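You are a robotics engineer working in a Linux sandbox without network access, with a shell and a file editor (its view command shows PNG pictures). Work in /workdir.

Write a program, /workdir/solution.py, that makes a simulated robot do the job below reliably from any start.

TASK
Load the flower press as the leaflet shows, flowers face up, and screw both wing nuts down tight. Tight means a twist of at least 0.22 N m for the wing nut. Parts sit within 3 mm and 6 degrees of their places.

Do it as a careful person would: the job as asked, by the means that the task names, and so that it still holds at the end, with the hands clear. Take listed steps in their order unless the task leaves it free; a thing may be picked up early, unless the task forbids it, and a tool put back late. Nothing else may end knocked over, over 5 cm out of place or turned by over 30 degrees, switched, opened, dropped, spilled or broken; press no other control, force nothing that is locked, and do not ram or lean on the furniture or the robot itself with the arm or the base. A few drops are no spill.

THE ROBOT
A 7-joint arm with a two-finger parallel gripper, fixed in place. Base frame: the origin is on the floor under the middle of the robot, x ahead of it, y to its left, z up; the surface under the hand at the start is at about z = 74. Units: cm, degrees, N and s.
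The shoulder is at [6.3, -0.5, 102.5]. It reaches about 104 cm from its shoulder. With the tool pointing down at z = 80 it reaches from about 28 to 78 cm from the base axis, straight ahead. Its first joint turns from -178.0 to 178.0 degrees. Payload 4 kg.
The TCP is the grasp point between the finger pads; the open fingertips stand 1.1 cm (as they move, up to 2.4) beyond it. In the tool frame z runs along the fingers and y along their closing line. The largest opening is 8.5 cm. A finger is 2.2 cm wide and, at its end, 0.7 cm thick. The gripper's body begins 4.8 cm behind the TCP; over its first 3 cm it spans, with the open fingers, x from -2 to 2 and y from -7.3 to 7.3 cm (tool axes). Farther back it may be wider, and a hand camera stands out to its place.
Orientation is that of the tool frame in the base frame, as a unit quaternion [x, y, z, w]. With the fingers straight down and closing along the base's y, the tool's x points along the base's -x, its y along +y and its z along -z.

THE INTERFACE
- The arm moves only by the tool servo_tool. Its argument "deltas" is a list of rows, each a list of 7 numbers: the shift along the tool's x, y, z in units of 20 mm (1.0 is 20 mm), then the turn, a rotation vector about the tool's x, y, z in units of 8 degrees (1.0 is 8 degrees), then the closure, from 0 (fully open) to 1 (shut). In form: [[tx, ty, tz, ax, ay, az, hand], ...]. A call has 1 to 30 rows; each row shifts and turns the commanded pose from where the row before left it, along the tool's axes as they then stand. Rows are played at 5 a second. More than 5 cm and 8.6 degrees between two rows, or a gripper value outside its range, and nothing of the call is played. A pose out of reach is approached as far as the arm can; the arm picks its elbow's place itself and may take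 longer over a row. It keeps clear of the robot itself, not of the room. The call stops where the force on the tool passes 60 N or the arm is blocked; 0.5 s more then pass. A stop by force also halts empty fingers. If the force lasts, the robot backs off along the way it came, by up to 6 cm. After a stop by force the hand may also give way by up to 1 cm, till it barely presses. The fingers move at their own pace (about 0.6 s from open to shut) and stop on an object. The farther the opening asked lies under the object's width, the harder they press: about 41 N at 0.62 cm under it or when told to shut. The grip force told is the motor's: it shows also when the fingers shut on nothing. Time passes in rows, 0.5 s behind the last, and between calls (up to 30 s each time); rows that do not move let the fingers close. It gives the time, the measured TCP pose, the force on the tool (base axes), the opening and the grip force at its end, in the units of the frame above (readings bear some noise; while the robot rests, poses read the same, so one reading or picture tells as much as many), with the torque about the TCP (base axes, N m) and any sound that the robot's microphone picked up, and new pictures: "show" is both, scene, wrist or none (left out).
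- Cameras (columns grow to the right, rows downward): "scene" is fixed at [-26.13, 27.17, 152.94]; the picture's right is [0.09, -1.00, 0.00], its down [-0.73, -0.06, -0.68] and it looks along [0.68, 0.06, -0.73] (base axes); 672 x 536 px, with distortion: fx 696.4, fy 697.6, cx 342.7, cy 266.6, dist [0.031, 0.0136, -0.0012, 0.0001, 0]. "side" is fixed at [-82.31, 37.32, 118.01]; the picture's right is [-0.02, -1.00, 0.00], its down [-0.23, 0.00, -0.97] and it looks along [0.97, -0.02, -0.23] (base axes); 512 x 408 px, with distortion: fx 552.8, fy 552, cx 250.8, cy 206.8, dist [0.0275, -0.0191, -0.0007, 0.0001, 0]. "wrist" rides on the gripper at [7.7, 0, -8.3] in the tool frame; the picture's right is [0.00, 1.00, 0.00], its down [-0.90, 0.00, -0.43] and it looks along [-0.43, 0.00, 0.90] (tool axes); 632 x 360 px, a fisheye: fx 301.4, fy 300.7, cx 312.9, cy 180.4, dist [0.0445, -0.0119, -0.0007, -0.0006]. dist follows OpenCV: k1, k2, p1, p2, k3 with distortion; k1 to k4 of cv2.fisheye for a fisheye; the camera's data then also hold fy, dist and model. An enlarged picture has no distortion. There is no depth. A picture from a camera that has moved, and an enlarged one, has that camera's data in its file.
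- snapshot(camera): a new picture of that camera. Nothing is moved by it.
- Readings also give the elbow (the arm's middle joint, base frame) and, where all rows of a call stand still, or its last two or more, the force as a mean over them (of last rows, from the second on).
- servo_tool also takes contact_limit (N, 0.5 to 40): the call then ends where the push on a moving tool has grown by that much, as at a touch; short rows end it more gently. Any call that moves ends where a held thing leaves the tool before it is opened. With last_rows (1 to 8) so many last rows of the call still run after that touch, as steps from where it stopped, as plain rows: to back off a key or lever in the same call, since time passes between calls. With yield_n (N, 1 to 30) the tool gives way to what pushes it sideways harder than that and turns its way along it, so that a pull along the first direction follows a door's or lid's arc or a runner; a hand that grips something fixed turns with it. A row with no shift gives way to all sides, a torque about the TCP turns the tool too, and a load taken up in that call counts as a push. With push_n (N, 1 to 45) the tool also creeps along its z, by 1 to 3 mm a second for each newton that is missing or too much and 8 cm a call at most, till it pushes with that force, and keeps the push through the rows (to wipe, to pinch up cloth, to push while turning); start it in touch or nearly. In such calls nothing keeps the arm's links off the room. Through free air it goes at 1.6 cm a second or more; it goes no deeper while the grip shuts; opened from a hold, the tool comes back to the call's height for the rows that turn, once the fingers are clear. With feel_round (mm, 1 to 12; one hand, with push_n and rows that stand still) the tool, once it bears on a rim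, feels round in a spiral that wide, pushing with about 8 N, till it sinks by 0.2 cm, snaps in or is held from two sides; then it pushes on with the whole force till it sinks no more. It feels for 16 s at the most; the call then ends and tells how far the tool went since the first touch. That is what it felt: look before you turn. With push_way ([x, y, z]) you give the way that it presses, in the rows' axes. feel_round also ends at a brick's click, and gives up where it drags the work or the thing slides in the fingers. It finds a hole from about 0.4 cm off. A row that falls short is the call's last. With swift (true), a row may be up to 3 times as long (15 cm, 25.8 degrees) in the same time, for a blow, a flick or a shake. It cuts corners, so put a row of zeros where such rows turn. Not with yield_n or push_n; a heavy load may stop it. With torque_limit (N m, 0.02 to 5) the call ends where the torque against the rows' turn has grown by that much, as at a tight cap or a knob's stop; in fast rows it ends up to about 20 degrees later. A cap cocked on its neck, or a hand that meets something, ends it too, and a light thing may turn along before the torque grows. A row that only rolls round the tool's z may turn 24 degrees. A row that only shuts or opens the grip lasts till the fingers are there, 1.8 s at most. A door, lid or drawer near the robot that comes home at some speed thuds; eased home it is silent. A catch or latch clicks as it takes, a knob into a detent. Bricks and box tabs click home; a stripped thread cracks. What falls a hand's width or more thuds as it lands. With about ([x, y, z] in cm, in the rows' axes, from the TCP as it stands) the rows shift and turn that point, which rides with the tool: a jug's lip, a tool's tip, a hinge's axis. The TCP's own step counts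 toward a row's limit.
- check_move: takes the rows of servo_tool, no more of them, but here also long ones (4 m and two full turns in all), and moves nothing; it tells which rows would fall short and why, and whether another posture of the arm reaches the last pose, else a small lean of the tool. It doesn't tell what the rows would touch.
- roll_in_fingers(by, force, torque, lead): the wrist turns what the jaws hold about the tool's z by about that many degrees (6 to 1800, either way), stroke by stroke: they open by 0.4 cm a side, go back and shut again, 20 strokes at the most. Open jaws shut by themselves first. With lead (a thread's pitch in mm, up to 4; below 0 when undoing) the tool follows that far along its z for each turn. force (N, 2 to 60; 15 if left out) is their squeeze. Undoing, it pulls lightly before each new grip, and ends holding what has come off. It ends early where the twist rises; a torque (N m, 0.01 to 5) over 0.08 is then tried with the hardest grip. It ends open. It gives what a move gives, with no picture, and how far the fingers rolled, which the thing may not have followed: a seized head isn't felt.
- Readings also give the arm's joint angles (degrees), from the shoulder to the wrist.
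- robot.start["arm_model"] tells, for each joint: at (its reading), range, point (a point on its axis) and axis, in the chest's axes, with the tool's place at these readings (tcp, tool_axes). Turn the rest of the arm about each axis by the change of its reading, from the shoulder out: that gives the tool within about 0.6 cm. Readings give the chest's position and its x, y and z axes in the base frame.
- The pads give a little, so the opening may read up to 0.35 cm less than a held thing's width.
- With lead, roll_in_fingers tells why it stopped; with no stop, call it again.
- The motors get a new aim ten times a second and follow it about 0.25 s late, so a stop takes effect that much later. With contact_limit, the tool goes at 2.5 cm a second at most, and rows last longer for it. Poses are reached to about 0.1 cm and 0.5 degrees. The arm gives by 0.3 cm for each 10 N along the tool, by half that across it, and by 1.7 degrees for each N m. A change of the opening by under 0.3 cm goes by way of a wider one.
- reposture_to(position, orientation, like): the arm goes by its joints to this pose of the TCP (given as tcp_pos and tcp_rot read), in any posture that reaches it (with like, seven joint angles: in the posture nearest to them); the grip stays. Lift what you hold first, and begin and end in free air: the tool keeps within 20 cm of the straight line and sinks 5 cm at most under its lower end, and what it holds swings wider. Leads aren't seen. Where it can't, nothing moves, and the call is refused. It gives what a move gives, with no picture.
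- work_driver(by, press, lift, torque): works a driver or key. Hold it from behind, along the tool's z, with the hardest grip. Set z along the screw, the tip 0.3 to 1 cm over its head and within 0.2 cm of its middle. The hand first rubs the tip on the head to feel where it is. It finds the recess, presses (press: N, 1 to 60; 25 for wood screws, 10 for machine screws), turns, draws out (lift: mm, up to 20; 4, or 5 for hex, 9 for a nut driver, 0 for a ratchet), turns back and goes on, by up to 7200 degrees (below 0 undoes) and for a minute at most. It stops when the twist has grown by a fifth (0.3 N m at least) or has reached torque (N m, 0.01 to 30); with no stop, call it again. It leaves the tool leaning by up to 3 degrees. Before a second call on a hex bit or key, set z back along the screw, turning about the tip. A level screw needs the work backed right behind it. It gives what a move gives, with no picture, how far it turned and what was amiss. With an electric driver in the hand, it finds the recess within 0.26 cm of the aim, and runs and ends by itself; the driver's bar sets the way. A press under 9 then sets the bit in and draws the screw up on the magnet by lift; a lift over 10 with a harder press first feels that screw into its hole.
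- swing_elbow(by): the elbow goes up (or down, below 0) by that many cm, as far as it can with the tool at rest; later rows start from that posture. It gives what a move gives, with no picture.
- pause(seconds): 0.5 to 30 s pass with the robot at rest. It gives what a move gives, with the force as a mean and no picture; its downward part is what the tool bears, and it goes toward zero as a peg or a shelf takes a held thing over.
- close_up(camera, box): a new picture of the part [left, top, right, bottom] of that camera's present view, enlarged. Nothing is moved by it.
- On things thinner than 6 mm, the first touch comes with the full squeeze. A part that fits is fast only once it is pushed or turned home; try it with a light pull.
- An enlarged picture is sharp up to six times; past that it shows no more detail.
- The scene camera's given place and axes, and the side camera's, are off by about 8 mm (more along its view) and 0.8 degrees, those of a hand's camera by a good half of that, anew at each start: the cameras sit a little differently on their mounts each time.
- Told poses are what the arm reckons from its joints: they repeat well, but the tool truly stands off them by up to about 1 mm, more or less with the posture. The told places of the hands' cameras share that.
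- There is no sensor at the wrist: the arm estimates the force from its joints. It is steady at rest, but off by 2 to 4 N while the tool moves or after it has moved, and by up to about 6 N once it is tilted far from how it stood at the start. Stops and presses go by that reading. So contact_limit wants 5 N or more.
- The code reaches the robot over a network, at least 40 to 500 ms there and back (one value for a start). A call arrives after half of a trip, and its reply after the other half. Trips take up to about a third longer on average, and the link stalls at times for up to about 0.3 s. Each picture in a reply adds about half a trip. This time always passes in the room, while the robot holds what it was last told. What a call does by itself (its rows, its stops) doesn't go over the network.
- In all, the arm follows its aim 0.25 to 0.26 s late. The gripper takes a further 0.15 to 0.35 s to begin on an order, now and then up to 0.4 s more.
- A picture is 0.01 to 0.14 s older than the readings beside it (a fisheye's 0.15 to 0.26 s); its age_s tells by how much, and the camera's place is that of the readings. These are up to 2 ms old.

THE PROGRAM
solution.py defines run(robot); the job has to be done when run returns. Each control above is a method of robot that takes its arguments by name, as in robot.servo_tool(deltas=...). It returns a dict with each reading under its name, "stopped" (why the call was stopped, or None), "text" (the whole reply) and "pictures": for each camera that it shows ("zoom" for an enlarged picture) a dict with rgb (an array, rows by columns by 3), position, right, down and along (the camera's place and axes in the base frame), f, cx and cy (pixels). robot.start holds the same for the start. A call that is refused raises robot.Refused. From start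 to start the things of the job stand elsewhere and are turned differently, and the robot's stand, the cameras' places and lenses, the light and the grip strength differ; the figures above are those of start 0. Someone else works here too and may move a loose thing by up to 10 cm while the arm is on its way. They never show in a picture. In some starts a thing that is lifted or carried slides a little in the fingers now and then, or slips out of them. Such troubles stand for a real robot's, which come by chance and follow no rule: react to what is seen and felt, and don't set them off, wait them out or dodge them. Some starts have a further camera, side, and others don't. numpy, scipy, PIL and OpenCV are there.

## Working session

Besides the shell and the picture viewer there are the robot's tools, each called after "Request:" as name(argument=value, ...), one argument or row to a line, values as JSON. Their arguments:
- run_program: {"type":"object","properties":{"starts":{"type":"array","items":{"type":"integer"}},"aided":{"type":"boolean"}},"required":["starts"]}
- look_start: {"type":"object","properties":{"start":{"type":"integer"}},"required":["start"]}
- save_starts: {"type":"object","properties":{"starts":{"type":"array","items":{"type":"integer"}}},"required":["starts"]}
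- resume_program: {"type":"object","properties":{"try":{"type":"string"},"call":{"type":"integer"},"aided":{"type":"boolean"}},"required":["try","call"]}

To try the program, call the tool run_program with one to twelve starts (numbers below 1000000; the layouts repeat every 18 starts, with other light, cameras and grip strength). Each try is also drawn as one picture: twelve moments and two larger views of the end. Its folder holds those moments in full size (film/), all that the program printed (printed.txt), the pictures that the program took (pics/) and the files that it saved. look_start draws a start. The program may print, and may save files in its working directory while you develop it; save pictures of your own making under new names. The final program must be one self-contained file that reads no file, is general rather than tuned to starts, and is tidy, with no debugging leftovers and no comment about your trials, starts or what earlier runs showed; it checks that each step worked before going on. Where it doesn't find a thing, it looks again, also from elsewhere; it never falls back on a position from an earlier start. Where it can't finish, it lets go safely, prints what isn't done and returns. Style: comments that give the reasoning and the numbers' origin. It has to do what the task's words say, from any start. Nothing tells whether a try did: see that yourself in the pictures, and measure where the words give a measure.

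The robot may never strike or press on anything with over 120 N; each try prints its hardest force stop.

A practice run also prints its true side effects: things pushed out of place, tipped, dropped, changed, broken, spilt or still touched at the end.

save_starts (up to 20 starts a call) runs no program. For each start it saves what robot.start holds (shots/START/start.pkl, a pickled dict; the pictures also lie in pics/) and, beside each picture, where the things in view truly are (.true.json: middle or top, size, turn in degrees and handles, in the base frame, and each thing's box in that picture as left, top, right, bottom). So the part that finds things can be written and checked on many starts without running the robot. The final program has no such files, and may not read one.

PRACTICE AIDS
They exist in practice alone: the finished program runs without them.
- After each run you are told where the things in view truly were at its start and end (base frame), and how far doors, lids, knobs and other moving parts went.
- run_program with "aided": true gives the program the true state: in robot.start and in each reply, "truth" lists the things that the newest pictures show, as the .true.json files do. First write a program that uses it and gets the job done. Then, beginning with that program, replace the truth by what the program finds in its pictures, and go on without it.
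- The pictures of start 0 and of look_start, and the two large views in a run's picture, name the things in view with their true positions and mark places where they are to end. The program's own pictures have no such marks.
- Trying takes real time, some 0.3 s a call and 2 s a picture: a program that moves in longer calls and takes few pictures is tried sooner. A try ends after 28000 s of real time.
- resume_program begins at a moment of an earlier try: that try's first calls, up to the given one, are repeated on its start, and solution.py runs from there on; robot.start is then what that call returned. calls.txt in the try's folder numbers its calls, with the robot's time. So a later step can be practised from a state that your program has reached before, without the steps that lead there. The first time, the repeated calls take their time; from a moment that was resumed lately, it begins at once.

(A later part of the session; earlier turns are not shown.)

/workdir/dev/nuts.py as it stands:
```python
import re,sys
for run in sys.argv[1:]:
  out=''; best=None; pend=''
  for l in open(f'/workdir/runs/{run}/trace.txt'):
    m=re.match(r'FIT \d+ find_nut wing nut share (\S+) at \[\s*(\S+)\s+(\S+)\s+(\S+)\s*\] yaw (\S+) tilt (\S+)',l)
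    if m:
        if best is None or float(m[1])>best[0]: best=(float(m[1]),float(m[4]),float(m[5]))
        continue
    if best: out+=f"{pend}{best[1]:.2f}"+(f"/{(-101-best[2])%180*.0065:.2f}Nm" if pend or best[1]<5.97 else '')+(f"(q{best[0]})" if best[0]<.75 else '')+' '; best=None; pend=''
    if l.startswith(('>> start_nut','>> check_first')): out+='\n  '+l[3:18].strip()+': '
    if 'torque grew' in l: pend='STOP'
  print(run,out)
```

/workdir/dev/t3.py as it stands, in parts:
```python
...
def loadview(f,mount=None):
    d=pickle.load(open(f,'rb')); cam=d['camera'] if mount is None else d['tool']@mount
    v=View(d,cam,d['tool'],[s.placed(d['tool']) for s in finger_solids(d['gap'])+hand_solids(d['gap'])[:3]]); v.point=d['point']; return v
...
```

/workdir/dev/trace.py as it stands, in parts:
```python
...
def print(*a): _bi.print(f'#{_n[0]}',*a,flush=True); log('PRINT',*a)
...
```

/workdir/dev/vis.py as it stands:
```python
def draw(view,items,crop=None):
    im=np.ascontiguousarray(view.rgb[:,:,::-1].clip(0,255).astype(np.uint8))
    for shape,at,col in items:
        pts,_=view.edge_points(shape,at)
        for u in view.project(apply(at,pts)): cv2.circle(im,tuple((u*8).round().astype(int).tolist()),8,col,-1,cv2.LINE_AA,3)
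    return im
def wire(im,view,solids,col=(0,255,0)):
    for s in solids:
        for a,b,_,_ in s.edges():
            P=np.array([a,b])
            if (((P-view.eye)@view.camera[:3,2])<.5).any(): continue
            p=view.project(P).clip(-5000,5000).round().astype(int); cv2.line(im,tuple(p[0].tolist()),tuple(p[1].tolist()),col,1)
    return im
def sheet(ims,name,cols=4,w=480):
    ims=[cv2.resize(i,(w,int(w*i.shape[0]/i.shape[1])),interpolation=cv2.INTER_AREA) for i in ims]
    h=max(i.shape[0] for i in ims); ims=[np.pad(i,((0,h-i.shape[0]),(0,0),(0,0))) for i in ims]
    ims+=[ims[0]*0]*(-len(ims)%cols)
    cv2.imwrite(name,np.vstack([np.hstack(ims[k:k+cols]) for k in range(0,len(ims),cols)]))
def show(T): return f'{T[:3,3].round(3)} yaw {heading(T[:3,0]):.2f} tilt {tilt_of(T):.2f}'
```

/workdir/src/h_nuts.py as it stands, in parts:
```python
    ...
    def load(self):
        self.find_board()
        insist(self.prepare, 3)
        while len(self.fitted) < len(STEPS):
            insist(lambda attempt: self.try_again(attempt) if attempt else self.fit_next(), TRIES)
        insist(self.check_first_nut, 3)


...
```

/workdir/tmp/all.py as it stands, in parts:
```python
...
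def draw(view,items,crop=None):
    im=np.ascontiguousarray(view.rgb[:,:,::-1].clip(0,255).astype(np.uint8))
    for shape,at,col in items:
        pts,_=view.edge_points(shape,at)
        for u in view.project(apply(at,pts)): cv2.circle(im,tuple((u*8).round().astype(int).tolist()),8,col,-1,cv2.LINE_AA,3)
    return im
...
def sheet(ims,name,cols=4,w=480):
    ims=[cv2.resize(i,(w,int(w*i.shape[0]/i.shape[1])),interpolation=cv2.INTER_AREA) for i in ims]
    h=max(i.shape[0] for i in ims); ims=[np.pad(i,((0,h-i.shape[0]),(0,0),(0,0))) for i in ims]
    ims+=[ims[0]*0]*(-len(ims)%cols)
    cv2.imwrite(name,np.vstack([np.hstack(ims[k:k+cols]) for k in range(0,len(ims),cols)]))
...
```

```bash
cd /workdir; cat src/f_planning.py; cat dev/trace.py dev/exp.sh dev/tt.sh
```

```text
# ---------------------------------------------------------------- keeping clear, and choosing a grasp

class Part:
    def __init__(self, name, at):
        self.name, self.at, self.shape = name, at, SHAPES[name]

    @property
    def middle(self):
        return apply(self.at, self.shape.middle)

    @property
    def solids(self):
        return [solid.placed(self.at) for solid in self.shape.solids]


@functools.lru_cache(maxsize=None)
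def hand_points(*gaps):
    """Points on the fingers' ends (close together) and on the rest of the hand, at each of these openings."""
    return (np.vstack([solid.skin(0.25) for gap in gaps for solid in finger_solids(gap)]),
            np.vstack([solid.skin(1.2) for solid in hand_solids(max(gaps)) + hand_solids(min(gaps))[:2]]))


class Ground:
    """How high things stand over each millimetre of the board and of the table round it."""
    CELL, HALF = 0.1, 50

    def __init__(self, board, solids):
        self.to_board, self.maps = inverse(board), {}
        self.heights = np.full((round(2 * self.HALF / self.CELL) + 1,) * 2, -BOARD_THICK, np.float32)
        for solid in solids:
            solid = solid.placed(self.to_board)
            (left, right), (top, bottom) = self.cells(np.array([solid.corners.min(axis=0), solid.corners.max(axis=0)]))
            columns, rows = np.meshgrid(np.arange(left, right + 1), np.arange(top, bottom + 1))
            feet = raised(np.column_stack([columns.ravel(), rows.ravel()]) * self.CELL - self.HALF, 0)
            enter, leave = solid.crossing(feet, feet + EZ)
            self.heights[rows, columns] = np.maximum(self.heights[rows, columns],
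                                                     np.where(enter < leave, leave, -np.inf).reshape(rows.shape))

    def cells(self, points):
        return np.clip(np.rint((points[:, :2] + self.HALF) / self.CELL).astype(int), 0, len(self.heights) - 1).T

    def lift(self, at, points, berth):
        """How far the points, set at this pose, must rise to be over all that stands within berth cm of them."""
        if berth not in self.maps:
            size = 2 * round(berth / self.CELL) + 1
            self.maps[berth] = cv2.dilate(self.heights, cv2.getStructuringElement(cv2.MORPH_ELLIPSE, (size, size)))
        points = apply(self.to_board @ at, points)
        columns, rows = self.cells(points)
        return float((self.maps[berth][rows, columns] - points[:, 2]).max())

    def hand_lift(self, tool, *gaps):
        """The fingers' ends may come within 1 mm of things; the rest of the hand, less well known, within 8."""
        fingers, rest = hand_points(*gaps)
        return max(self.lift(tool, fingers, 0.1), self.lift(tool, rest, 0.8) + 0.4)


class Hold:
    """A part in the hand: its pose in the tool frame, its width there, and the opening that frees it."""

    def __init__(self, name, at, width, opening):
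        self.name, self.at, self.width, self.opening, self.shape = name, at, width, opening, SHAPES[name]

    def tool(self, at):
        """The tool's pose that puts the part at this one."""
        return at @ inverse(self.at)

    def lift(self, ground, at):
        return ground.hand_lift(self.tool(at), self.width, self.opening)

    def resting(self, lean):
        """The part's attitude when it is set upright but for so many degrees, by which the hand leans less."""
        return turn(unit(np.cross(self.at[2, :3], -EZ)), lean)

    def lean_left(self):
        """The least tilt at which the part gets near a flat surface before the hand does; None if it would topple.

        A nut falls back on its foot from 45 degrees, and a ring from 67; the limits leave 20 degrees of that.
        """
        fingers, rest = hand_points(self.width, self.opening)
        for lean in range(0, 25 if self.name == "wing nut" else 49, 8):
            tool, foot = self.tool(self.resting(lean)), apply(self.resting(lean), self.shape.corners)[:, 2].min()
            lowest = min(apply(tool, fingers)[:, 2].min(), apply(tool, rest)[:, 2].min() - 0.9)
            if lowest > foot - self.drop and angle_between(tool[:3, 2], -EZ) < 56:
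                return lean
        return None

    @property
    def drop(self):
        """From how high the part may be let go: a nut must not bounce over."""
        return 0.3 if self.name == "wing nut" else 0.7


def jaws(name):
    """The ways to take a part, in its frame.

    Each is (closing direction, width, where the pads bear: that line's middle and half its height, how far the
    fingertips should pass that middle, a cost).
    """
    if name == "wing nut":
        return [(EY, 2 * HUB_RADIUS, 0.4 * EZ, 0.4, 0.25, 0), (EX, WING_SPAN, 1.35 * EZ, 0.24, 0.8, 0.9)]
    half = THICKNESS[name] / 2
    if name in PLATES:  # taking it off its middle, or askew, brings a far plate within reach
        return [(apply(turn(EX, skew), EY), 5.0, x * EX + half * EZ, half, half + 0.4, abs(x) / 6 + abs(skew) / 8)
                for x in (0, -1.5, 1.5, -3, 3) for skew in (0, -4, 4, -8, 8, -12, 12)]
    ways = [(apply(turn(EZ, angle), EX), 2 * RING_RADIUS, half * EZ, half, 0.3 if name == "buffer" else 0.35, 0)
            for angle in range(0, 180, 15)]
    return ways + [(EZ, 2 * half, half * EZ, 0, 0.55, 1.5)]


def attitudes(part, closing):
    """Tool axes that close along this direction of the part: square to the part, and leaning in steps."""
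    for y in (part.at[:3, :3] @ closing, -part.at[:3, :3] @ closing):
        if abs(y[2]) < 0.65:
            down, square = (unit(way - (way @ y) * y) for way in (-EZ, -part.at[:3, 2]))
            for z in [square] + [apply(turn(y, lean), down) for lean in range(-56, 57, 7)]:
                if z @ down > 0.4:
                    yield pose(np.column_stack([np.cross(y, z), y, z]))


def choose_grasp(part, arm, ground, next_step):
    """The best Hold on the part that the arm reaches and that keeps the hand clear.

    next_step(hold) tells what it costs to go on from that hold; it is never below 0.
    """
    options = []
    for closing, width, middle, half, depth, cost in jaws(part.name):
        for attitude in attitudes(part, closing):
            tool = shift(*apply(part.at, middle)) @ attitude
            if arm.reaches(tool @ shift(z=-2)):
                cost_here = (cost + (angle_between(tool[:3, 2], -EZ) / 45) ** 2 + (arm.roll(tool) / 300) ** 2
                             + angle_between(tool[:3, 2], -part.at[:3, 2]) / 200
                             + angle_between(tool[:3, 0], arm.tool[:3, 0]) / 1000)
                options.append((cost_here, tool, width, np.outer(np.linspace(-half, half, 5), part.at[:3, 2]), depth))
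    best, best_cost = None, np.inf
    for cost, centred, width, line, depth in sorted(options, key=lambda option: option[0]):
        if cost >= best_cost:
            break
        line, shifts = line @ centred[:3, :3], []
        for aside, deep, spare in itertools.product((0, -0.35, 0.35, -0.7, 0.7), np.arange(depth, -0.2, -0.05), (1.1, 0.6)):
            # How well the pads cover the line: a point of it counts in full from 3 mm inside their edge.
            cover = np.clip(np.minimum(deep - line[:, 2], 1.1 - np.abs(line[:, 0] + aside)) / 0.3, 0, 1).mean()
            if cover > 0.15:
                shifts.append((2 * (1 - cover) + abs(aside) + (depth - deep) + (spare < 1) / 2, aside, deep, spare))
        for extra, aside, deep, spare in sorted(shifts):
            if cost + extra >= best_cost:
                break
            tool, gaps = centred @ shift(-aside, 0, deep - fingertip(width)), (width, width + spare)
            if ground.hand_lift(tool, *gaps) > -0.02:
                continue
            if arm.reaches(tool) and ground.hand_lift(tool @ shift(z=-3), *gaps) < 0:
                hold = Hold(part.name, inverse(tool) @ part.at, *gaps)
                if hold.at[2, 2] > 0 and part.name in ("buffer", "washer"):  # either face of a ring may be its top
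                    part_flipped = shift(z=THICKNESS[part.name]) @ turn(EX, 180)
                    hold.at = hold.at @ part_flipped
                total = cost + extra + next_step(hold)
                if total < best_cost:
                    best, best_cost = (hold, tool), total
            break
    if best is None:
        raise Setback(f"no room to take the {part.name}")
    return best
# dev only: log every call and save every view
import pickle as _pk, os as _os, time as _tm, builtins as _bi, traceback as _tb
np.set_printoptions(precision=3,suppress=True,linewidth=170)
_n=[0]; _f=[None]; _job=[None]
def log(*a):
    if _f[0] is None: _f[0]=open('trace.txt','w')
    _bi.print(*a,file=_f[0],flush=True)
def print(*a): _bi.print(f'#{_n[0]}',*a,flush=True); log('PRINT',*a)
def rel(T):
    J=_job[0]; return show(inverse(J.board)@T) if J is not None and J.board is not None else show(T)
def _trace(robot):
    class T:
        def __getattr__(s,k):
            f=getattr(robot,k)
            if not callable(f) or k=='Refused': return f
            def g(**kw):
                r=f(**kw); _n[0]+=1
                if 'tcp_pos' in r:
                    d=kw.get('deltas'); o={a:b for a,b in kw.items() if a!='deltas'}
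                    log(f"   #{_n[0]} t{r['clock']} {sys._getframe(3).f_code.co_name} n={len(d) if d else ''} {o or ''} p{r['tcp_pos']} F{r['contact_force']} T{r['torque']} gap {r['finger_gap']} {r['grip_force']} j{[round(j) for j in r['joint angles'][2:]]} {r['stopped'] or ''}", [l for l in r['text'].split('\n') if l.split(':')[0] not in ('clock','tcp_pos','tcp_rot','contact_force','torque','finger_gap','grip_force','joint angles','elbow','chest position','chest axes') and not l.startswith(('joints allow','stopped'))] or '')
                return r
            return g
    return T()
import sys
_look=Arm.look
def _l(self,p,r):
    v=_look(self,p,r); v.n=v.picture['n']=_n[0]; _os.makedirs('views',exist_ok=True)
    _pk.dump(dict(rgb=v.picture['rgb'],white=self.white,f=v.f,cx=v.centre[0],cy=v.centre[1],camera=v.camera,tool=v.tool,gap=self.gap,point=p),open(f'views/{_n[0]:04d}.pkl','wb'))
    log(f'   #{_n[0]} look r={r}')
    return v
Arm.look=_l
_fit=fit; _k=[0]
def fit(shape,at,views,reach,spread):
    T,q=_fit(shape,at,views,reach,spread); fr=sys._getframe(1)
    while fr.f_code.co_name in ('best_of','<listcomp>','<genexpr>'): fr=fr.f_back
    who=fr.f_code.co_name
    if who!='sight_plates' and not (who=='look_in_hand' and 'swing' in fr.f_locals and q<.6) and not (who=='find_nut' and q<.55) and not (who=='inspect' and len(views)>1 and q<.5):
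        name=([k for k,v in SHAPES.items() if v is shape]+['other'])[0]; d=inverse(at)@T; _k[0]+=1
        log(f'FIT {_k[0]} {who} {name} share {q:.2f} at {rel(T)} moved {T[:3,3]-at[:3,3]} {np.degrees(Rotation.from_matrix(d[:3,:3]).as_rotvec()).round(1)}')
        _os.makedirs('fits',exist_ok=True); cv2.imwrite(f'fits/{_k[0]:03d}_{_n[0]}_{who}.jpg',draw(views[0],[(shape,T,(0,255,0))]))
    return T,q
def _wrap(name):
    f=getattr(Job,name)
    def g(self,*a,**k):
        _job[0]=self; log(f'>> {name}',*[x for x in a if isinstance(x,(str,int,float))],f'cpu {_tm.process_time():.0f}')
        if name=='fit_next':
            A=self.arm; _pk.dump(dict(board=self.board,press=self.press,loose=[(p.name,p.at) for p in self.loose],fitted=[(p.name,p.at) for p in self.fitted],mount=A.mount,white=A.white,skew=np.median(A.skews,axis=0),asked=A.asked_gap),open(f'state_{_n[0]}.pkl','wb'))
        try: return f(self,*a,**k)
        except Setback as e: log(f'!! {name}: {e}'); raise
    setattr(Job,name,g)
for _m in ('find_board','calibrate','note_plates','inspect','survey','find_studs','take','thread_on','lay_down','check_seated','fit_next','start_nut','tighten','try_again','slide_down','check_first_nut','free_hand'): _wrap(_m)
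_cg=choose_grasp
def choose_grasp(part,arm,ground,nxt):
    h,T=_cg(part,arm,ground,nxt); log(f'GRASP {part.name} w {h.width:.2f} open {h.opening:.2f} tool {rel(T)} roll {arm.roll(T):.0f} in hand {show(h.at)} next {nxt(h):.1f}'); return h,T
_sm=solve_mount
def solve_mount(s):
    m,e=_sm(s); log('MOUNT',[len(x) for x in s],m[:3,3],np.degrees(Rotation.from_matrix((inverse(TOLD_MOUNT)@m)[:3,:3]).as_rotvec()),e); return m,e
_pl=plate_looks
def plate_looks(v,f):
    r=_pl(v,f)
    if sys._getframe(1).f_code.co_name=='check_seated': log('LOOKS',r)
    return r
def restore(job,f):
    d=_pk.load(open(f,'rb')); A=job.arm; job.board,job.press=d['board'],d['press']; A.mount,A.white,A.skews,A.asked_gap=d['mount'],d['white'],[d['skew']],d['asked']
    job.loose=[Part(*p) for p in d['loose']]; job.fitted=[Part(*p) for p in d['fitted']]; _job[0]=job
_run=run
def run(robot):
    try: _run(_trace(robot))
    except Exception: log(_tb.format_exc()); raise
    finally: print(f'end cpu {_tm.process_time():.0f}')
def resumed(robot,start,state):
    class P:
        def __getattr__(s,k): return getattr(robot,k)
    p=P(); p.start=_pk.load(open(f'/workdir/shots/{start}/start.pkl','rb'))
    job=Job(p); restore(job,f'/workdir/runs/{state}.pkl'); job.arm.reading=robot.pause(seconds=0.5); return job
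#!/bin/bash
# experiment: all sources + tracing + the given script
cd /workdir; cat src/*.py dev/vis.py dev/trace.py $1 > solution.py; python3 -m py_compile solution.py
#!/bin/bash
# compact trace: tt.sh run from to
sed -n "/#$2 /,/#$3 /p" /workdir/runs/$1/trace.txt | sed -e "s/\['mean force: /m/; s/\]'\]/]/; s/'contact_limit': /cl/; s/, /,/g; s/^   //; s/  */ /g" | cut -c1-${4:-210}
```

```bash
cd /workdir; cut -c1-260 runs/015_start19/trace.txt | head -40; python3 dev/nuts.py 015_start23 015_start26 015_start24 015_start27 015_start20 | cut -c1-200 | tail -60
```

```text
>> find_board cpu 0
>> calibrate 0 cpu 1
   #1 t1.8 grip n=1  p[45.82, -3.93, 103.59] F[-0.5, 0.4, 0.4] T[-0.09, -0.12, -0.03] gap 8.51 0.1 j[78, 94, 48, 96, 136]  ['mean force: [-0.16, 0.05, 0.32]']
   #2 t4.7 follow n=30  p[46.76, 6.66, 101.9] F[0.7, 0.8, -0.2] T[0.0, 0.01, -0.03] gap 8.51 0.0 j[58, 94, 64, 117, 175]  ['out of reach, approached as far as the arm can: row 10 (row 10: joint 6, 7 at its end (1 is at the shoulder); short by 0.6 cm and 4.0 de
   #3 t6.0 follow n=3  p[46.76, 6.64, 101.93] F[0.8, -0.1, 0.2] T[0.15, 0.09, 0.04] gap 8.51 0.1 j[59, 94, 64, 117, 175]  ['mean force: [0.67, 0.2, 0.31]']
!! calibrate: the arm stopped short (None)
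PRINT Trying again: the arm stopped short (None).
>> calibrate 1 cpu 2
   #4 t6.8 grip n=1  p[46.76, 6.64, 101.93] F[1.2, 0.1, 0.1] T[0.16, 0.17, 0.01] gap 8.51 0.1 j[59, 94, 64, 117, 175]  ['mean force: [1.17, 0.01, 0.19]']
   #5 t7.8 follow n=24  p[46.68, 6.7, 101.93] F[1.0, -1.0, 0.3] T[0.34, 0.17, 0.08] gap 8.51 0.1 j[59, 94, 64, 117, 175]  ['out of reach, approached as far as the arm can: row 1 (row 1: joint 6, 7 at its end (1 is at the shoulder); short by 0.4 cm and 4.0 degr
!! calibrate: the arm stopped short (None)
PRINT Trying again: the arm stopped short (None).
>> calibrate 2 cpu 2
   #6 t8.7 grip n=1  p[46.68, 6.69, 101.94] F[1.0, -0.9, -0.1] T[0.37, 0.12, 0.13] gap 8.51 0.0 j[59, 94, 64, 117, 175]  ['mean force: [1.3, -0.79, -0.05]']
   #7 t9.7 follow n=24  p[46.64, 6.81, 101.81] F[-0.1, -0.3, 0.5] T[0.18, -0.1, 0.16] gap 8.51 0.1 j[59, 95, 64, 117, 175]  ['out of reach, approached as far as the arm can: row 1 (row 1: joint 6, 7 at its end (1 is at the shoulder); short by 0.5 cm and 4.0 de
!! calibrate: the arm stopped short (None)
PRINT Stopped: the arm stopped short (None). Not done: felt pad, yellow card, felt pad, blue card, felt pad, pink card, felt pad, lid, buffer, buffer, washer, washer, wing nut, wing nut.
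>> free_hand cpu 2
PRINT end cpu 2
015_start23 
  start_nut -5.9: 6.46 6.33 6.31 6.23 6.20 6.17 6.12 6.11 6.00 5.92/0.56Nm 5.84/0.56Nm 5.83/0.41Nm STOP5.83/0.51Nm STOP5.80/0.61Nm 
  start_nut 5.9 c: 6.33 6.28 6.27 6.22 6.21 6.11 6.09 6.02 5.94/0.63Nm 5.90/0.63Nm 5.83/0.63Nm STOP5.84/0.07Nm STOP5.84/0.14Nm 
  check_first_nut: 
015_start26 
  start_nut -5.9: 6.44 6.38 6.35 6.32 6.26 6.22 6.16 6.12 6.06 6.00 5.92/0.50Nm STOP5.92/0.34Nm STOP5.87/0.52Nm 
  start_nut 5.9 c: 6.40 6.33 6.33 6.26 6.23 6.17 6.10 6.10 6.01 5.97/0.57Nm 5.86/0.57Nm STOP5.90/1.02Nm STOP5.89/1.12Nm 
  check_first_nut: 
015_start24 
015_start27 
  start_nut -5.9: 6.41 6.37 6.29 6.27 
  start_nut -5.9: 
015_start20 
  start_nut -5.9: 6.37 6.34 6.27 6.26 6.22 6.17 6.10 6.05 6.01 5.97 5.87/0.45Nm STOP5.86/1.01Nm STOP5.82/1.06Nm 
  start_nut 5.9 c: 6.42 6.31 6.30 6.22 6.18 6.13 6.11 6.07 5.99 5.93/0.53Nm 5.84/0.53Nm STOP5.89/1.11Nm STOP5.86/0.01Nm STOP5.88/0.05Nm 
```

```bash
cd /workdir; ls shots; python3 - <<'E'
import pickle,glob,os
for s in sorted(map(int,os.listdir('shots'))):
    d=pickle.load(open(f'shots/{s}/start.pkl','rb'))
    print(s,d['tcp_pos'],d['joint angles'],d['elbow'],d['chest position'],list(d['pictures']))
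print(d['arm_model']['range'])
E
grep -m1 '#2 ' runs/015_start19/trace.txt | cut -c200-900
```

```text
0
1
10
11
12
13
14
15
16
17
18
2
21
28
3
4
46
5
500
6
7
8
9
99999
0 [34.44, 23.82, 101.99] [28.9, 11.1, -13.1, 99.5, 2.6, 69.8, 137.4] [13.2, 3.3, 143.81] [-0.0, 0.0, 102.47] ['scene', 'wrist', 'side']
1 [28.61, 35.97, 109.44] [59.9, 15.3, 3.2, 79.6, -0.9, 85.1, 123.2] [12.0, 9.42, 143.09] [-0.0, -0.0, 102.49] ['scene', 'wrist', 'side']
2 [0.39, 45.97, 101.83] [93.5, 22.6, -4.8, 83.3, 1.9, 74.1, 81.5] [5.6, 16.09, 141.32] [0.02, 0.02, 102.48] ['scene', 'wrist', 'side']
3 [50.8, 15.28, 101.91] [-7.6, 29.9, -43.5, 80.1, 20.6, 78.0, 143.7] [26.28, -3.42, 139.22] [-0.02, 0.01, 102.48] ['scene', 'wrist', 'side']
4 [8.35, 45.2, 103.93] [86.6, 20.3, -0.3, 82.7, 0.1, 76.9, 92.9] [7.39, 14.61, 141.89] [0.0, 0.01, 102.49] ['scene', 'wrist', 'side']
5 [36.58, 29.44, 109.49] [44.5, 15.3, 1.0, 79.5, -0.3, 85.3, 136.6] [14.31, 7.4, 143.08] [-0.0, 0.02, 102.47] ['scene', 'wrist', 'side']
6 [47.36, 12.71, 106.5] [-21.2, 28.0, -61.6, 81.3, 24.4, 85.1, 140.4] [23.58, -7.81, 139.92] [0.01, -0.01, 102.49] ['scene', 'wrist', 'side']
7 [32.1, 30.07, 107.12] [47.9, 12.2, -1.2, 87.9, 0.3, 79.9, 130.6] [12.38, 6.2, 143.61] [0.0, 0.02, 102.48] ['scene', 'wrist', 'side']
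8 [44.1, 13.17, 103.82] [-23.4, 24.5, -61.9, 90.7, 21.9, 78.0, 139.1] [21.19, -7.5, 141.0] [0.0, -0.01, 102.49] ['scene', 'wrist', 'side']
9 [25.64, 38.1, 107.88] [59.8, 16.3, -3.8, 81.2, 1.1, 82.6, 116.5] [12.4, 9.9, 142.9] [0.0, -0.01, 102.48] ['scene', 'wrist', 'side']
10 [31.42, 28.75, 106.59] [46.7, 10.4, -1.9, 91.2, 0.3, 78.4, 131.4] [11.61, 5.18, 143.9] [0.0, 0.01, 102.48] ['scene', 'wrist', 'side']
11 [13.17, 35.25, 109.48] [78.1, 6.5, -0.2, 90.5, 0.1, 82.9, 101.7] [7.49, 4.49, 144.29] [-0.0, -0.01, 102.48] ['scene', 'wrist', 'side']
12 [44.19, 12.61, 106.42] [-25.2, 24.1, -64.3, 86.9, 21.7, 82.7, 140.1] [20.7, -7.91, 141.1] [-0.02, -0.01, 102.48] ['scene', 'wrist', 'side']
13 [45.93, 1.82, 103.85] [-41.1, 24.9, -64.1, 91.1, 22.8, 78.4, 154.6] [18.4, -12.01, 140.9] [-0.01, 0.02, 102.49] ['scene', 'wrist', 'side']
14 [25.41, 43.07, 100.12] [65.6, 24.4, 0.1, 83.6, 0.0, 72.1, 114.5] [13.69, 15.62, 140.81] [0.02, 0.0, 102.47] ['scene', 'wrist', 'side']
15 [43.87, 13.7, 101.2] [-11.8, 20.1, -42.9, 94.4, 14.2, 71.2, 145.9] [19.61, -3.61, 142.2] [-0.0, -0.0, 102.49] ['scene', 'wrist', 'side']
16 [16.16, 45.52, 101.96] [75.2, 22.8, -3.0, 82.7, 1.2, 74.4, 101.6] [10.7, 15.61, 141.28] [-0.01, -0.0, 102.49] ['scene', 'wrist', 'side']
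17 [49.3, 20.22, 99.68] [1.9, 30.0, -37.4, 82.1, 18.4, 74.0, 139.4] [26.71, 0.0, 139.09] [-0.01, -0.0, 102.49] ['scene', 'wrist', 'side']
18 [42.29, 7.87, 109.23] [-41.8, 24.1, -79.4, 87.7, 23.7, 87.6, 142.2] [17.7, -11.9, 141.11] [0.02, 0.02, 102.48] ['scene', 'wrist', 'side']
21 [34.22, 30.75, 99.93] [45.5, 17.5, -2.4, 94.5, 0.8, 68.1, 132.0] [15.21, 8.61, 142.6] [0.01, 0.01, 102.48] ['scene', 'wrist', 'side']
28 [10.97, 44.59, 103.68] [82.8, 20.0, -1.0, 83.7, 0.3, 76.4, 96.3] [8.3, 14.21, 142.01] [0.02, 0.0, 102.48] ['scene', 'wrist', 'side']
46 [22.5, 40.12, 104.93] [65.7, 17.6, -2.5, 84.7, 0.8, 77.7, 111.7] [11.71, 11.41, 142.61] [0.0, -0.0, 102.48] ['scene', 'wrist', 'side']
500 [44.81, 24.17, 104.41] [14.6, 23.1, -26.1, 80.2, 10.1, 79.0, 139.2] [21.91, 3.5, 141.3] [0.0, 0.01, 102.46] ['scene', 'wrist', 'side']
99999 [0.31, 37.59, 110.01] [97.6, 9.2, -1.0, 86.3, 0.2, 84.5, 81.5] [5.6, 6.79, 144.0] [-0.0, 0.01, 102.49] ['scene', 'wrist', 'side']
[[-175.0, 175.0], [-126.0, 126.0], [-175.0, 175.0], [2.0, 145.0], [-175.0, 175.0], [-117.0, 117.0], [-175.0, 175.0]]
at its end (1 is at the shoulder); short by 0.6 cm and 4.0 degrees)']
```

Request:
save_starts(
  starts=[19,20,23,24,26,27],
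)

```text
shots/19: start.pkl, pics/000_scene.true.json, pics/000_wrist.true.json, pics/000_side.true.json
shots/20: start.pkl, pics/000_scene.true.json, pics/000_wrist.true.json, pics/000_side.true.json
shots/23: start.pkl, pics/000_scene.true.json, pics/000_wrist.true.json, pics/000_side.true.json
shots/24: start.pkl, pics/000_scene.true.json, pics/000_wrist.true.json, pics/000_side.true.json
shots/26: start.pkl, pics/000_scene.true.json, pics/000_wrist.true.json, pics/000_side.true.json
shots/27: start.pkl, pics/000_scene.true.json, pics/000_wrist.true.json, pics/000_side.true.json
```

```bash
cd /workdir; python3 - <<'E'
import pickle,glob,os
for s in (19,20,23,24,26,27):
    d=pickle.load(open(f'shots/{s}/start.pkl','rb'))
    print(s,d['tcp_pos'],d['joint angles'],d['elbow'],list(d['pictures']))
print({k:v for k,v in d['arm_model'].items()})
E
for r in 20 23 24 26 27; do echo $r; grep -o 'j\[[^]]*\]' runs/015_start$r/trace.txt | sed -n '1p;2p;4p;8p;16p;40p;100p;200p;300p' | tr '\n' ' '; echo; done; ls runs/015_start19 runs/015_start19/film
```

```text
19 [45.82, -3.93, 103.59] [122.4, -48.9, 77.7, 94.4, 47.8, 96.3, 136.1] [23.61, -25.92, 130.6] ['scene', 'wrist', 'side']
20 [25.41, 36.44, 108.61] [60.7, 13.9, -1.4, 83.0, 0.4, 83.1, 117.9] [11.4, 8.49, 143.31] ['scene', 'wrist', 'side']
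23 [47.49, 26.39, 99.83] [20.1, 28.6, -19.9, 79.4, 9.8, 73.7, 139.4] [24.98, 6.3, 139.5] ['scene', 'wrist', 'side']
24 [38.66, 29.52, 102.12] [35.9, 19.6, -8.5, 87.4, 2.9, 73.0, 135.3] [17.69, 7.8, 142.1] ['scene', 'wrist', 'side']
26 [29.75, 35.05, 105.1] [53.0, 16.2, -3.6, 86.4, 1.1, 77.4, 123.2] [13.48, 8.98, 142.9] ['scene', 'wrist', 'side']
27 [42.82, 16.68, 107.23] [0.2, 15.7, -32.1, 85.9, 8.4, 81.0, 147.3] [17.1, -0.61, 143.11] ['scene', 'wrist', 'side']
{'at': [0.23, 15.69, -32.07, 85.86, 8.4, 80.96, 147.34], 'range': [[-175.0, 175.0], [-126.0, 126.0], [-175.0, 175.0], [2.0, 145.0], [-175.0, 175.0], [-117.0, 117.0], [-175.0, 175.0]], 'point': [[6.0, 0.0, -12.84], [6.0, -0.54, 0.0], [11.69, -1.15, 20.25], [17.05, -0.59, 40.6], [34.05, 11.05, 37.38], [42.84, 16.71, 35.69], [42.81, 16.7, 18.95]], 'axis': [[0.0, 0.0, 1.0], [-0.004, 1.0, 0.0], [-0.2704, -0.0011, -0.9627], [-0.5145, 0.8454, 0.1436], [-0.8311, -0.5329, 0.1591], [-0.5398, 0.8418, -0.0007], [0.0013, 0.0017, 1.0]], 'slides': [False, False, False, False, False, False, False], 'tcp': [42.79, 16.68, 4.74], 'tool_axes': [[-1.0, -0.0003, 0.0013], [-0.0003, 1.0, -0.0017], [-0.0013, -0.0017, -1.0]]}
20
j[-1, 83, 0, 83, 118] j[8, 52, -6, 84, 75] j[46, 58, -31, 86, -85] j[27, 64, -17, 80, 9] j[22, 62, -19, 68, 25] j[5, 76, -5, 52, 114] j[7, 77, -7, 48, 104] j[49, 60, -44, 74, -68] j[37, 85, -33, 57, -4] 
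23
j[-20, 79, 10, 74, 139] j[-11, 71, 6, 75, 82] j[32, 72, -18, 77, -74] j[12, 70, -7, 76, 19] j[12, 81, -10, 56, 14] j[-13, 67, 12, 60, 119] j[-13, 69, 11, 60, 96] j[7, 63, -6, 64, 32] j[58, 72, -48, 74, -60] 
24
j[-8, 87, 3, 73, 135] j[-1, 82, 1, 70, 85] j[42, 85, -21, 73, -70] j[17, 83, -8, 70, 22] j[15, 94, -12, 50, 46] j[-9, 78, 8, 54, 123] j[-5, 92, 5, 42, 130] j[8, 99, -9, 35, 130] 
26
j[-4, 86, 1, 77, 123] j[3, 80, -2, 71, 75] j[46, 84, -24, 74, -80] j[21, 87, -10, 69, 12] j[18, 72, -15, 62, 12] j[-8, 83, 6, 54, 89] j[-8, 86, 8, 48, 87] j[2, 116, -2, 28, 52] j[49, 85, -40, 64, -60] 
27
j[-32, 86, 8, 81, 147] j[-5, 59, 3, 80, -10] j[-5, 64, 3, 78, 8] j[-20, 39, 15, 91, 60] j[2, 36, -2, 80, 5] j[-14, 53, 12, 70, 78] j[-14, 51, 12, 73, 78] j[-6, 82, 5, 52, 31] j[24, 53, -21, 72, 12] 
runs/015_start19:
calls.txt
film
film.png
pics
printed.txt
solution.py
trace.txt

runs/015_start19/film:
00_0s.png
01_0s.png
02_0s.png
03_6s.png
04_6s.png
05_6s.png
06_6s.png
07_6s.png
08_6s.png
09_10s.png
10_10s.png
11_10s.png
```

```bash
cd /workdir; dev/tt.sh 015_start27 322 345 200; ls runs/015_start27/fits | awk -F_ '$2>=325 && $2<=345' | tr '\n' ' '; ls runs/015_start27/views | awk -F. '$1>=300 && $1<=345' | tr '\n' ' '; cat dev/t3.py | head -30; cat dev/load.py
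```

```text
#322 t565.8 follow n=8 {cl5} p[42.35,54.03,84.37] F[-1.2,1.2,-0.7] T[-0.21,-0.24,0.16] gap 3.39 38.2 j[-25,36,19,87,149] m[-1.05,1.08,-0.63]
#323 t573.2 follow n=30 {'torque_limit': 0.4,'push_n': 5} p[41.97,54.08,84.27] F[-2.3,-1.9,3.1] T[0.04,-0.13,0.21] gap 3.39 37.9 j[28,56,-18,69,-71] 
#324 t576.6 follow n=12 {'torque_limit': 0.4,'push_n': 5} p[42.22,54.19,84.24] F[-1.2,0.2,5.8] T[-0.18,-0.23,0.15] gap 3.39 37.6 j[38,40,-30,87,-138] m[-1.95,-0.37,5.13]
#325 look r=3
FIT 140 find_nut wing nut share 0.93 at [-5.988 0.158 6.41 ] yaw 42.64 tilt 0.20 moved [-0.021 0.102 -0.174] [-0.2 0.1 -0.6]
#326 t578.7 grip n=1 p[42.22,54.19,84.25] F[-0.5,0.1,0.3] T[-0.12,-0.23,0.1] gap 4.59 0.0 j[38,40,-30,87,-138] m[-0.79,0.1,0.59]
>> tighten -5.9 cpu 73
#327 t579.5 grip n=1 p[42.22,54.19,84.24] F[-0.7,0.4,0.3] T[-0.17,-0.2,0.09] gap 4.59 0.1 j[38,40,-30,87,-138] m[-0.66,0.32,0.28]
#328 t584.5 roll_by n=12 p[42.26,54.15,83.87] F[-1.2,-0.4,-0.5] T[-0.08,-0.24,0.37] gap 4.59 0.1 j[-49,38,47,91,103] 
#329 t585.8 settle n=3 p[42.19,54.03,84.04] F[-1.0,-0.9,0.2] T[0.12,-0.1,0.12] gap 4.59 0.1 j[-51,47,46,83,101] m[-1.21,-0.63,0.48]
#330 t587.0 settle n=3 p[42.17,53.93,84.11] F[-0.9,0.3,-0.7] T[-0.03,-0.27,0.2] gap 4.59 0.1 j[-51,50,46,81,100] m[-0.86,0.14,-0.54]
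#331 t588.2 settle n=3 p[42.15,54.01,84.1] F[-1.0,-0.4,0.6] T[0.04,-0.4,0.26] gap 4.59 0.0 j[-51,51,46,80,100] m[-1.04,-0.07,-0.08]
#332 t590.0 grip n=1 p[42.15,54.0,84.08] F[-1.1,-0.5,0.9] T[0.0,-0.4,0.29] gap 1.32 38.1 j[-51,51,46,79,100] m[-1.07,-0.42,0.94]
#333 t594.0 roll_by n=10 {'torque_limit': 0.4} p[42.15,53.95,84.0] F[0.2,0.4,0.4] T[-0.1,-0.07,0.25] gap 1.32 37.8 j[45,54,-39,77,-71] 
#334 t595.5 grip n=1 p[42.18,53.99,84.09] F[-0.5,0.7,0.7] T[-0.18,-0.14,0.2] gap 4.51 0.1 j[45,53,-39,77,-71] m[-0.16,0.56,-0.24]
#335 look r=3
!! tighten: the wing nut does not sit square on its stud
!! fit_next: the wing nut does not sit square on its stud
PRINT Trying again: the wing nut does not sit square on its stud.
>> try_again 1 cpu 73
>> free_hand cpu 73
#336 t597.9 follow n=7 p[42.18,53.99,89.99] F[0.2,0.1,0.5] T[-0.12,0.03,0.07] gap 4.51 0.1 j[45,48,-37,84,-73] m[0.11,0.04,0.37]
#337 t599.3 grip n=1 p[42.18,53.98,89.98] F[0.0,-0.1,0.6] T[-0.12,0.05,0.07] gap 8.51 0.0 j[45,48,-37,84,-73] m[0.09,-0.17,0.65]
#338 t603.0 follow n=14 p[40.79,52.62,88.76] F[0.1,1.2,-0.5] T[-0.28,-0.01,0.21] gap 8.51 0.1 j[31,56,-25,76,2] m[-0.1,1.21,-0.76]
#339 look r=3
FIT 141 find_nut wing nut share 0.93 at [-5.883 0.003 6.366] yaw -167.94 tilt 0.36 moved [-0.056 -0.082 -0.267] [0.3 0.2 0.7]
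>> tighten -5.9 cpu 74
#340 t604.7 grip n=1 p[40.78,52.62,88.75] F[0.0,1.4,-0.5] T[-0.28,-0.03,0.22] gap 4.51 0.1 j[31,56,-25,76,2] m[0.04,1.33,-0.47]
#341 t609.0 follow n=17 p[42.13,53.93,86.48] F[0.0,1.2,1.0] T[-0.14,-0.1,0.22] gap 4.51 0.1 j[8,51,-7,74,94] m[-0.12,0.93,0.66]
#342 t611.8 follow n=11 {cl7} p[42.12,54.05,84.14] F[0.4,-0.4,0.8] T[0.0,-0.12,0.24] gap 4.51 0.1 j[9,52,-8,71,95] m[0.5,-0.45,1.0]
#343 t613.0 settle n=3 p[42.2,53.96,84.1] F[-0.3,-0.4,-0.6] T[-0.07,-0.2,0.17] gap 4.51 0.1 j[9,52,-8,71,95] m[-0.2,-0.36,-0.53]
#344 t614.4 grip n=1 p[42.19,53.95,84.08] F[-0.4,-0.7,-0.2] T[-0.09,-0.15,0.2] gap 1.32 38.3 j[9,52,-8,71,95] m[-0.26,-0.51,-0.17]
#345 t618.0 roll_by n=9 {'torque_limit': 0.4} p[42.15,53.94,84.09] F[0.4,0.2,0.2] T[-0.16,-0.07,0.18] gap 1.32 38.5 j[66,54,-58,85,-64] 
140_325_find_nut.jpg 141_339_find_nut.jpg 0300.pkl 0305.pkl 0308.pkl 0314.pkl 0325.pkl 0335.pkl 0339.pkl exec(open('/workdir/dev/load.py').read())
def loadview(f,mount=None):
    d=pickle.load(open(f,'rb')); cam=d['camera'] if mount is None else d['tool']@mount
    v=View(d,cam,d['tool'],[s.placed(d['tool']) for s in finger_solids(d['gap'])+hand_solids(d['gap'])[:3]]); v.point=d['point']; return v
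if __name__=='__main__':
  ims=[]
  for f in ['3/views/0019','3/views/0021','10/views/0002','11/views/0002','13/views/0002','7/views/0002','10/views/0006','11/views/0006']:
    v=loadview(f'runs/005_start{f}.pkl'); r,g,b=np.moveaxis(cv2.GaussianBlur(v.rgb,(0,0),.8)+8,2,0)
    ims+= [draw(v,[]), cv2.applyColorMap((((g-b)/(g+b)).clip(0,1)*255).astype(np.uint8),cv2.COLORMAP_TURBO), cv2.applyColorMap((((r-g)/(r+g)).clip(0,1)*255).astype(np.uint8),cv2.COLORMAP_TURBO)]
  bar=cv2.applyColorMap(np.tile(np.linspace(0,255,632).astype(np.uint8),(30,1)),cv2.COLORMAP_TURBO); bar[:,::63]=0; ims[1][-30:]=bar
  sheet(ims,'tmp/m.png',6,300)
import glob,pickle,time,sys,json
_src=''.join(open(f).read() for f in sorted(glob.glob('/workdir/src/*.py'))+['/workdir/dev/vis.py'])
open('/workdir/tmp/all.py','w').write(_src)
exec(compile(_src,'/workdir/tmp/all.py','exec'))
np.set_printoptions(precision=3,suppress=True,linewidth=170)
sys.path.insert(0,'/workdir/tmp')
```

```bash
cd /workdir; grep -v '^   #' runs/015_start27/trace.txt | sed -n '/FIT 141/,$p' | cut -c1-150 | head -24; cat > tmp/a.py <<'E'
import sys; sys.argv=['x']; __name__='x'
exec(open('/workdir/dev/t3.py').read())
import glob
fs=['015_start27/views/0335.pkl']+[f[5:] for f in sorted(glob.glob('runs/015_start27/views/*.pkl')) if 340<int(f[-8:-4])<400][:7]
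print(fs)
sheet([draw(loadview('runs/'+f),[]) for f in fs],'tmp/m.png',4,400)
E
python3 tmp/a.py
```

```text
FIT 141 find_nut wing nut share 0.93 at [-5.883  0.003  6.366] yaw -167.94 tilt 0.36 moved [-0.056 -0.082 -0.267] [0.3 0.2 0.7]
>> tighten -5.9 cpu 74
FIT 142 find_nut wing nut share 0.92 at [-5.926  0.021  6.287] yaw -168.81 tilt 0.32 moved [-0.074 -0.039 -0.019] [ 0.3 -0.1 -2. ]
FIT 143 find_nut wing nut share 0.92 at [-5.917  0.028  6.268] yaw -167.99 tilt 0.31 moved [-0.063 -0.039 -0.019] [ 0.2 -0.2 -3.1]
!! tighten: the wing nut does not sit square on its stud
>> free_hand cpu 75
>> survey 0 cpu 75
>> inspect wing nut 0 cpu 77
FIT 144 inspect wing nut share 0.62 at [  6.497 -13.801   0.314] yaw -145.90 tilt 1.01 moved [-0.022  0.056  0.086] [-1.   0.5 -0.4]
FIT 145 inspect wing nut share 0.62 at [  6.496 -13.801   0.316] yaw 34.11 tilt 1.01 moved [0.021 0.021 0.107] [-0.7 -3.7 -0.5]
FIT 146 inspect wing nut share 0.61 at [  6.496 -13.802   0.315] yaw -145.90 tilt 1.02 moved [0.06  0.045 0.171] [-0.6  5.6  0.7]
FIT 147 inspect wing nut share 0.62 at [  6.497 -13.801   0.313] yaw -145.86 tilt 0.99 moved [-0.021  0.051  0.101] [-0.7  0.8 -1.1]
FIT 148 inspect wing nut share 0.62 at [  6.497 -13.802   0.313] yaw -145.88 tilt 1.01 moved [-0.005  0.044  0.075] [-1. -0.  1.]
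FIT 149 inspect wing nut share 0.97 at [  6.563 -13.844   0.029] yaw -145.70 tilt 0.34 moved [ 0.016 -0.078 -0.285] [-0.7  0.2  0.2]
FIT 150 inspect wing nut share 0.92 at [  6.526 -13.747   0.144] yaw -145.91 tilt 0.46 moved [ 0.059  0.017 -0.169] [-1.1 -0.4 -0. ]
>> inspect wing nut 0 cpu 78
!! inspect: no wing nut where one seemed to be
>> inspect wing nut 0 cpu 79
FIT 151 inspect wing nut share 0.89 at [-5.881  0.019  6.222] yaw -168.00 tilt 0.32 moved [-0.048  0.098 -0.197] [-4.5 -6.6 -1.4]
FIT 152 inspect wing nut share 0.89 at [-5.881  0.019  6.221] yaw -168.00 tilt 0.32 moved [ 0.127 -0.009 -0.221] [-5.4  6.9  0.5]
FIT 153 inspect wing nut share 0.89 at [-5.881  0.019  6.222] yaw -167.99 tilt 0.32 moved [ 0.038  0.024 -0.189] [-3.7  0.  -1.1]
FIT 154 inspect wing nut share 0.89 at [-5.881  0.019  6.222] yaw -167.99 tilt 0.32 moved [ 0.038  0.024 -0.189] [-3.7  0.  -1.1]
FIT 155 inspect wing nut share 0.91 at [-5.865  0.006  6.159] yaw -168.07 tilt 0.18 moved [ 0.002 -0.021 -0.063] [-0.1 -0.2 -0.1]
FIT 156 inspect wing nut share 0.88 at [-5.896 -0.001  6.15 ] yaw -167.98 tilt 0.27 moved [-0.025 -0.004 -0.071] [-0.1  0.   0. ]
['015_start27/views/0335.pkl', '015_start27/views/0347.pkl', '015_start27/views/0354.pkl', '015_start27/views/0359.pkl', '015_start27/views/0363.pkl', '015_start27/views/0365.pkl', '015_start27/views/0367.pkl', '015_start27/views/0369.pkl']
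```

View /workdir/tmp/m.png

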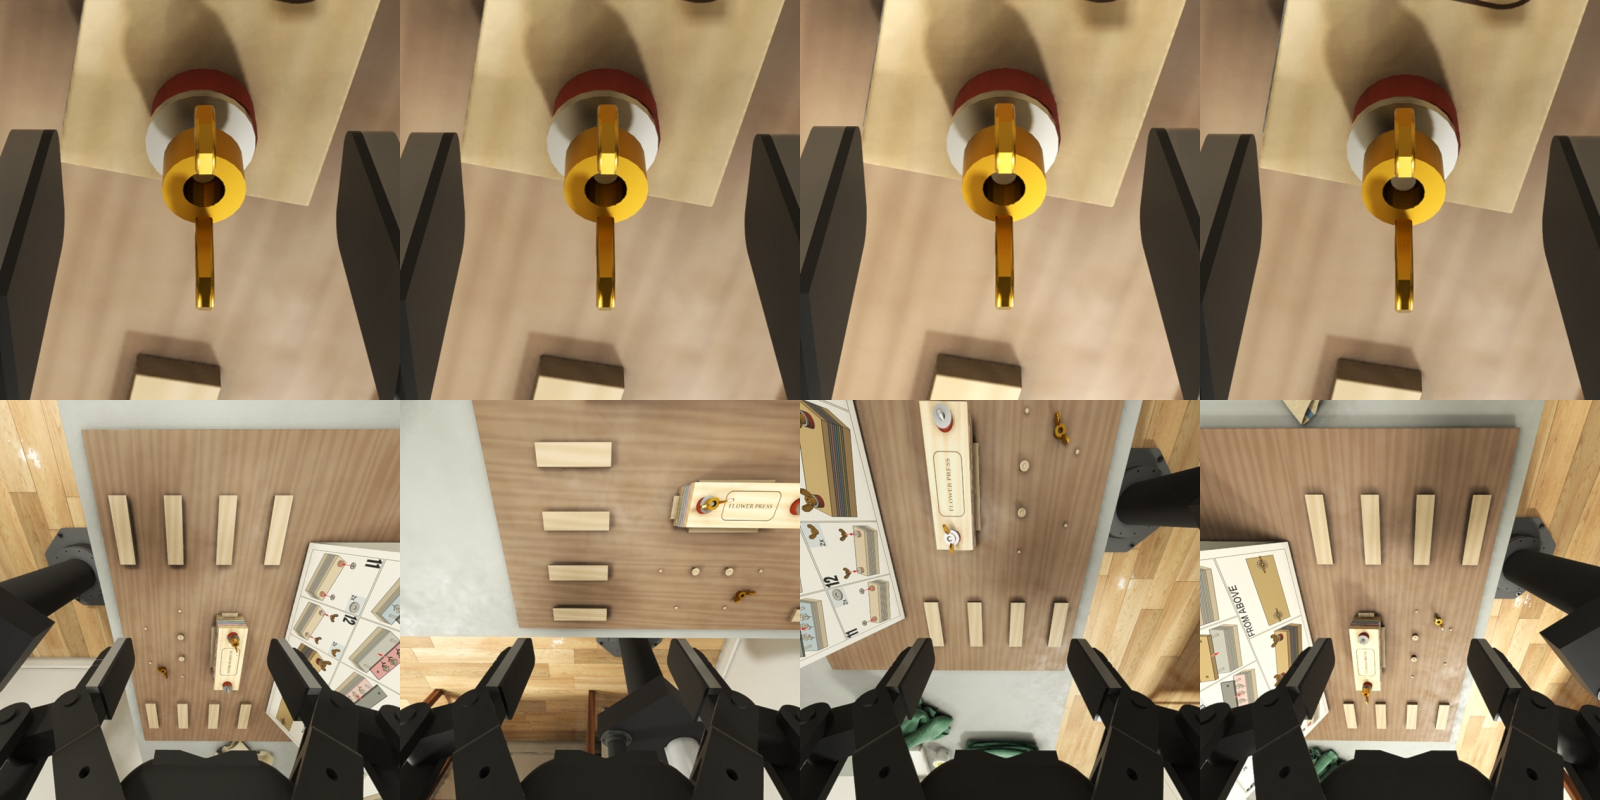

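```bash
cd /workdir; cat runs/015_start24/printed.txt | cut -c1-200; grep -n 'slipped\|left the tool' runs/015_start24/trace.txt | cut -c1-200 | head; cat runs/015_start20/printed.txt | cut -c1-200
```

```text
#102 Trying again: the felt pad has slipped from the fingers.
#204 Trying again: no felt pad is in sight.
#224 Trying again: no room to take the felt pad.
#267 Trying again: no room to take the felt pad.
#311 Trying again: no felt pad is in sight.
#360 Trying again: no room to take the felt pad.
#404 Trying again: no room to take the felt pad.
#448 Stopped: no felt pad is in sight. Not done: felt pad, lid, buffer, buffer, washer, washer, wing nut, wing nut.
#449 end cpu 323
212:   #102 t225.8 follow n=14  p[53.52, 28.82, 85.5] F[-0.1, -1.4, 2.4] T[0.41, -0.12, 0.15] gap 4.71 0.0 j[-9, 78, 7, 58, 99] stopped in row 13: the held thing left the tool; the commanded pose is n
213:!! thread_on: the felt pad has slipped from the fingers
214:!! fit_next: the felt pad has slipped from the fingers
215:PRINT Trying again: the felt pad has slipped from the fingers.
#119 Trying again: the arm stopped short (stopped in row 12: the held thing left the tool; the commanded pose is now the measured one).
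#147 Trying again: the blue card has slipped from the fingers.
#199 Trying again: the blue card has slipped from the fingers.
#430 Trying again: no wing nut is in sight.
#630 Trying again: the wing nut does not sit square on its stud.
#676 Trying again: no wing nut is in sight.
#728 Trying again: the arm stopped short (stopped in row 23: the held thing left the tool; the commanded pose is now the measured one).
#762 Trying again: the arm stopped short (stopped in row 11: the held thing left the tool; the commanded pose is now the measured one).
#790 Trying again: the wing nut is no longer where it was.
#821 Trying again: the wing nut is no longer where it was.
#851 Stopped: the fingers did not close on the wing nut. Not done: wing nut.
#853 end cpu 210
```

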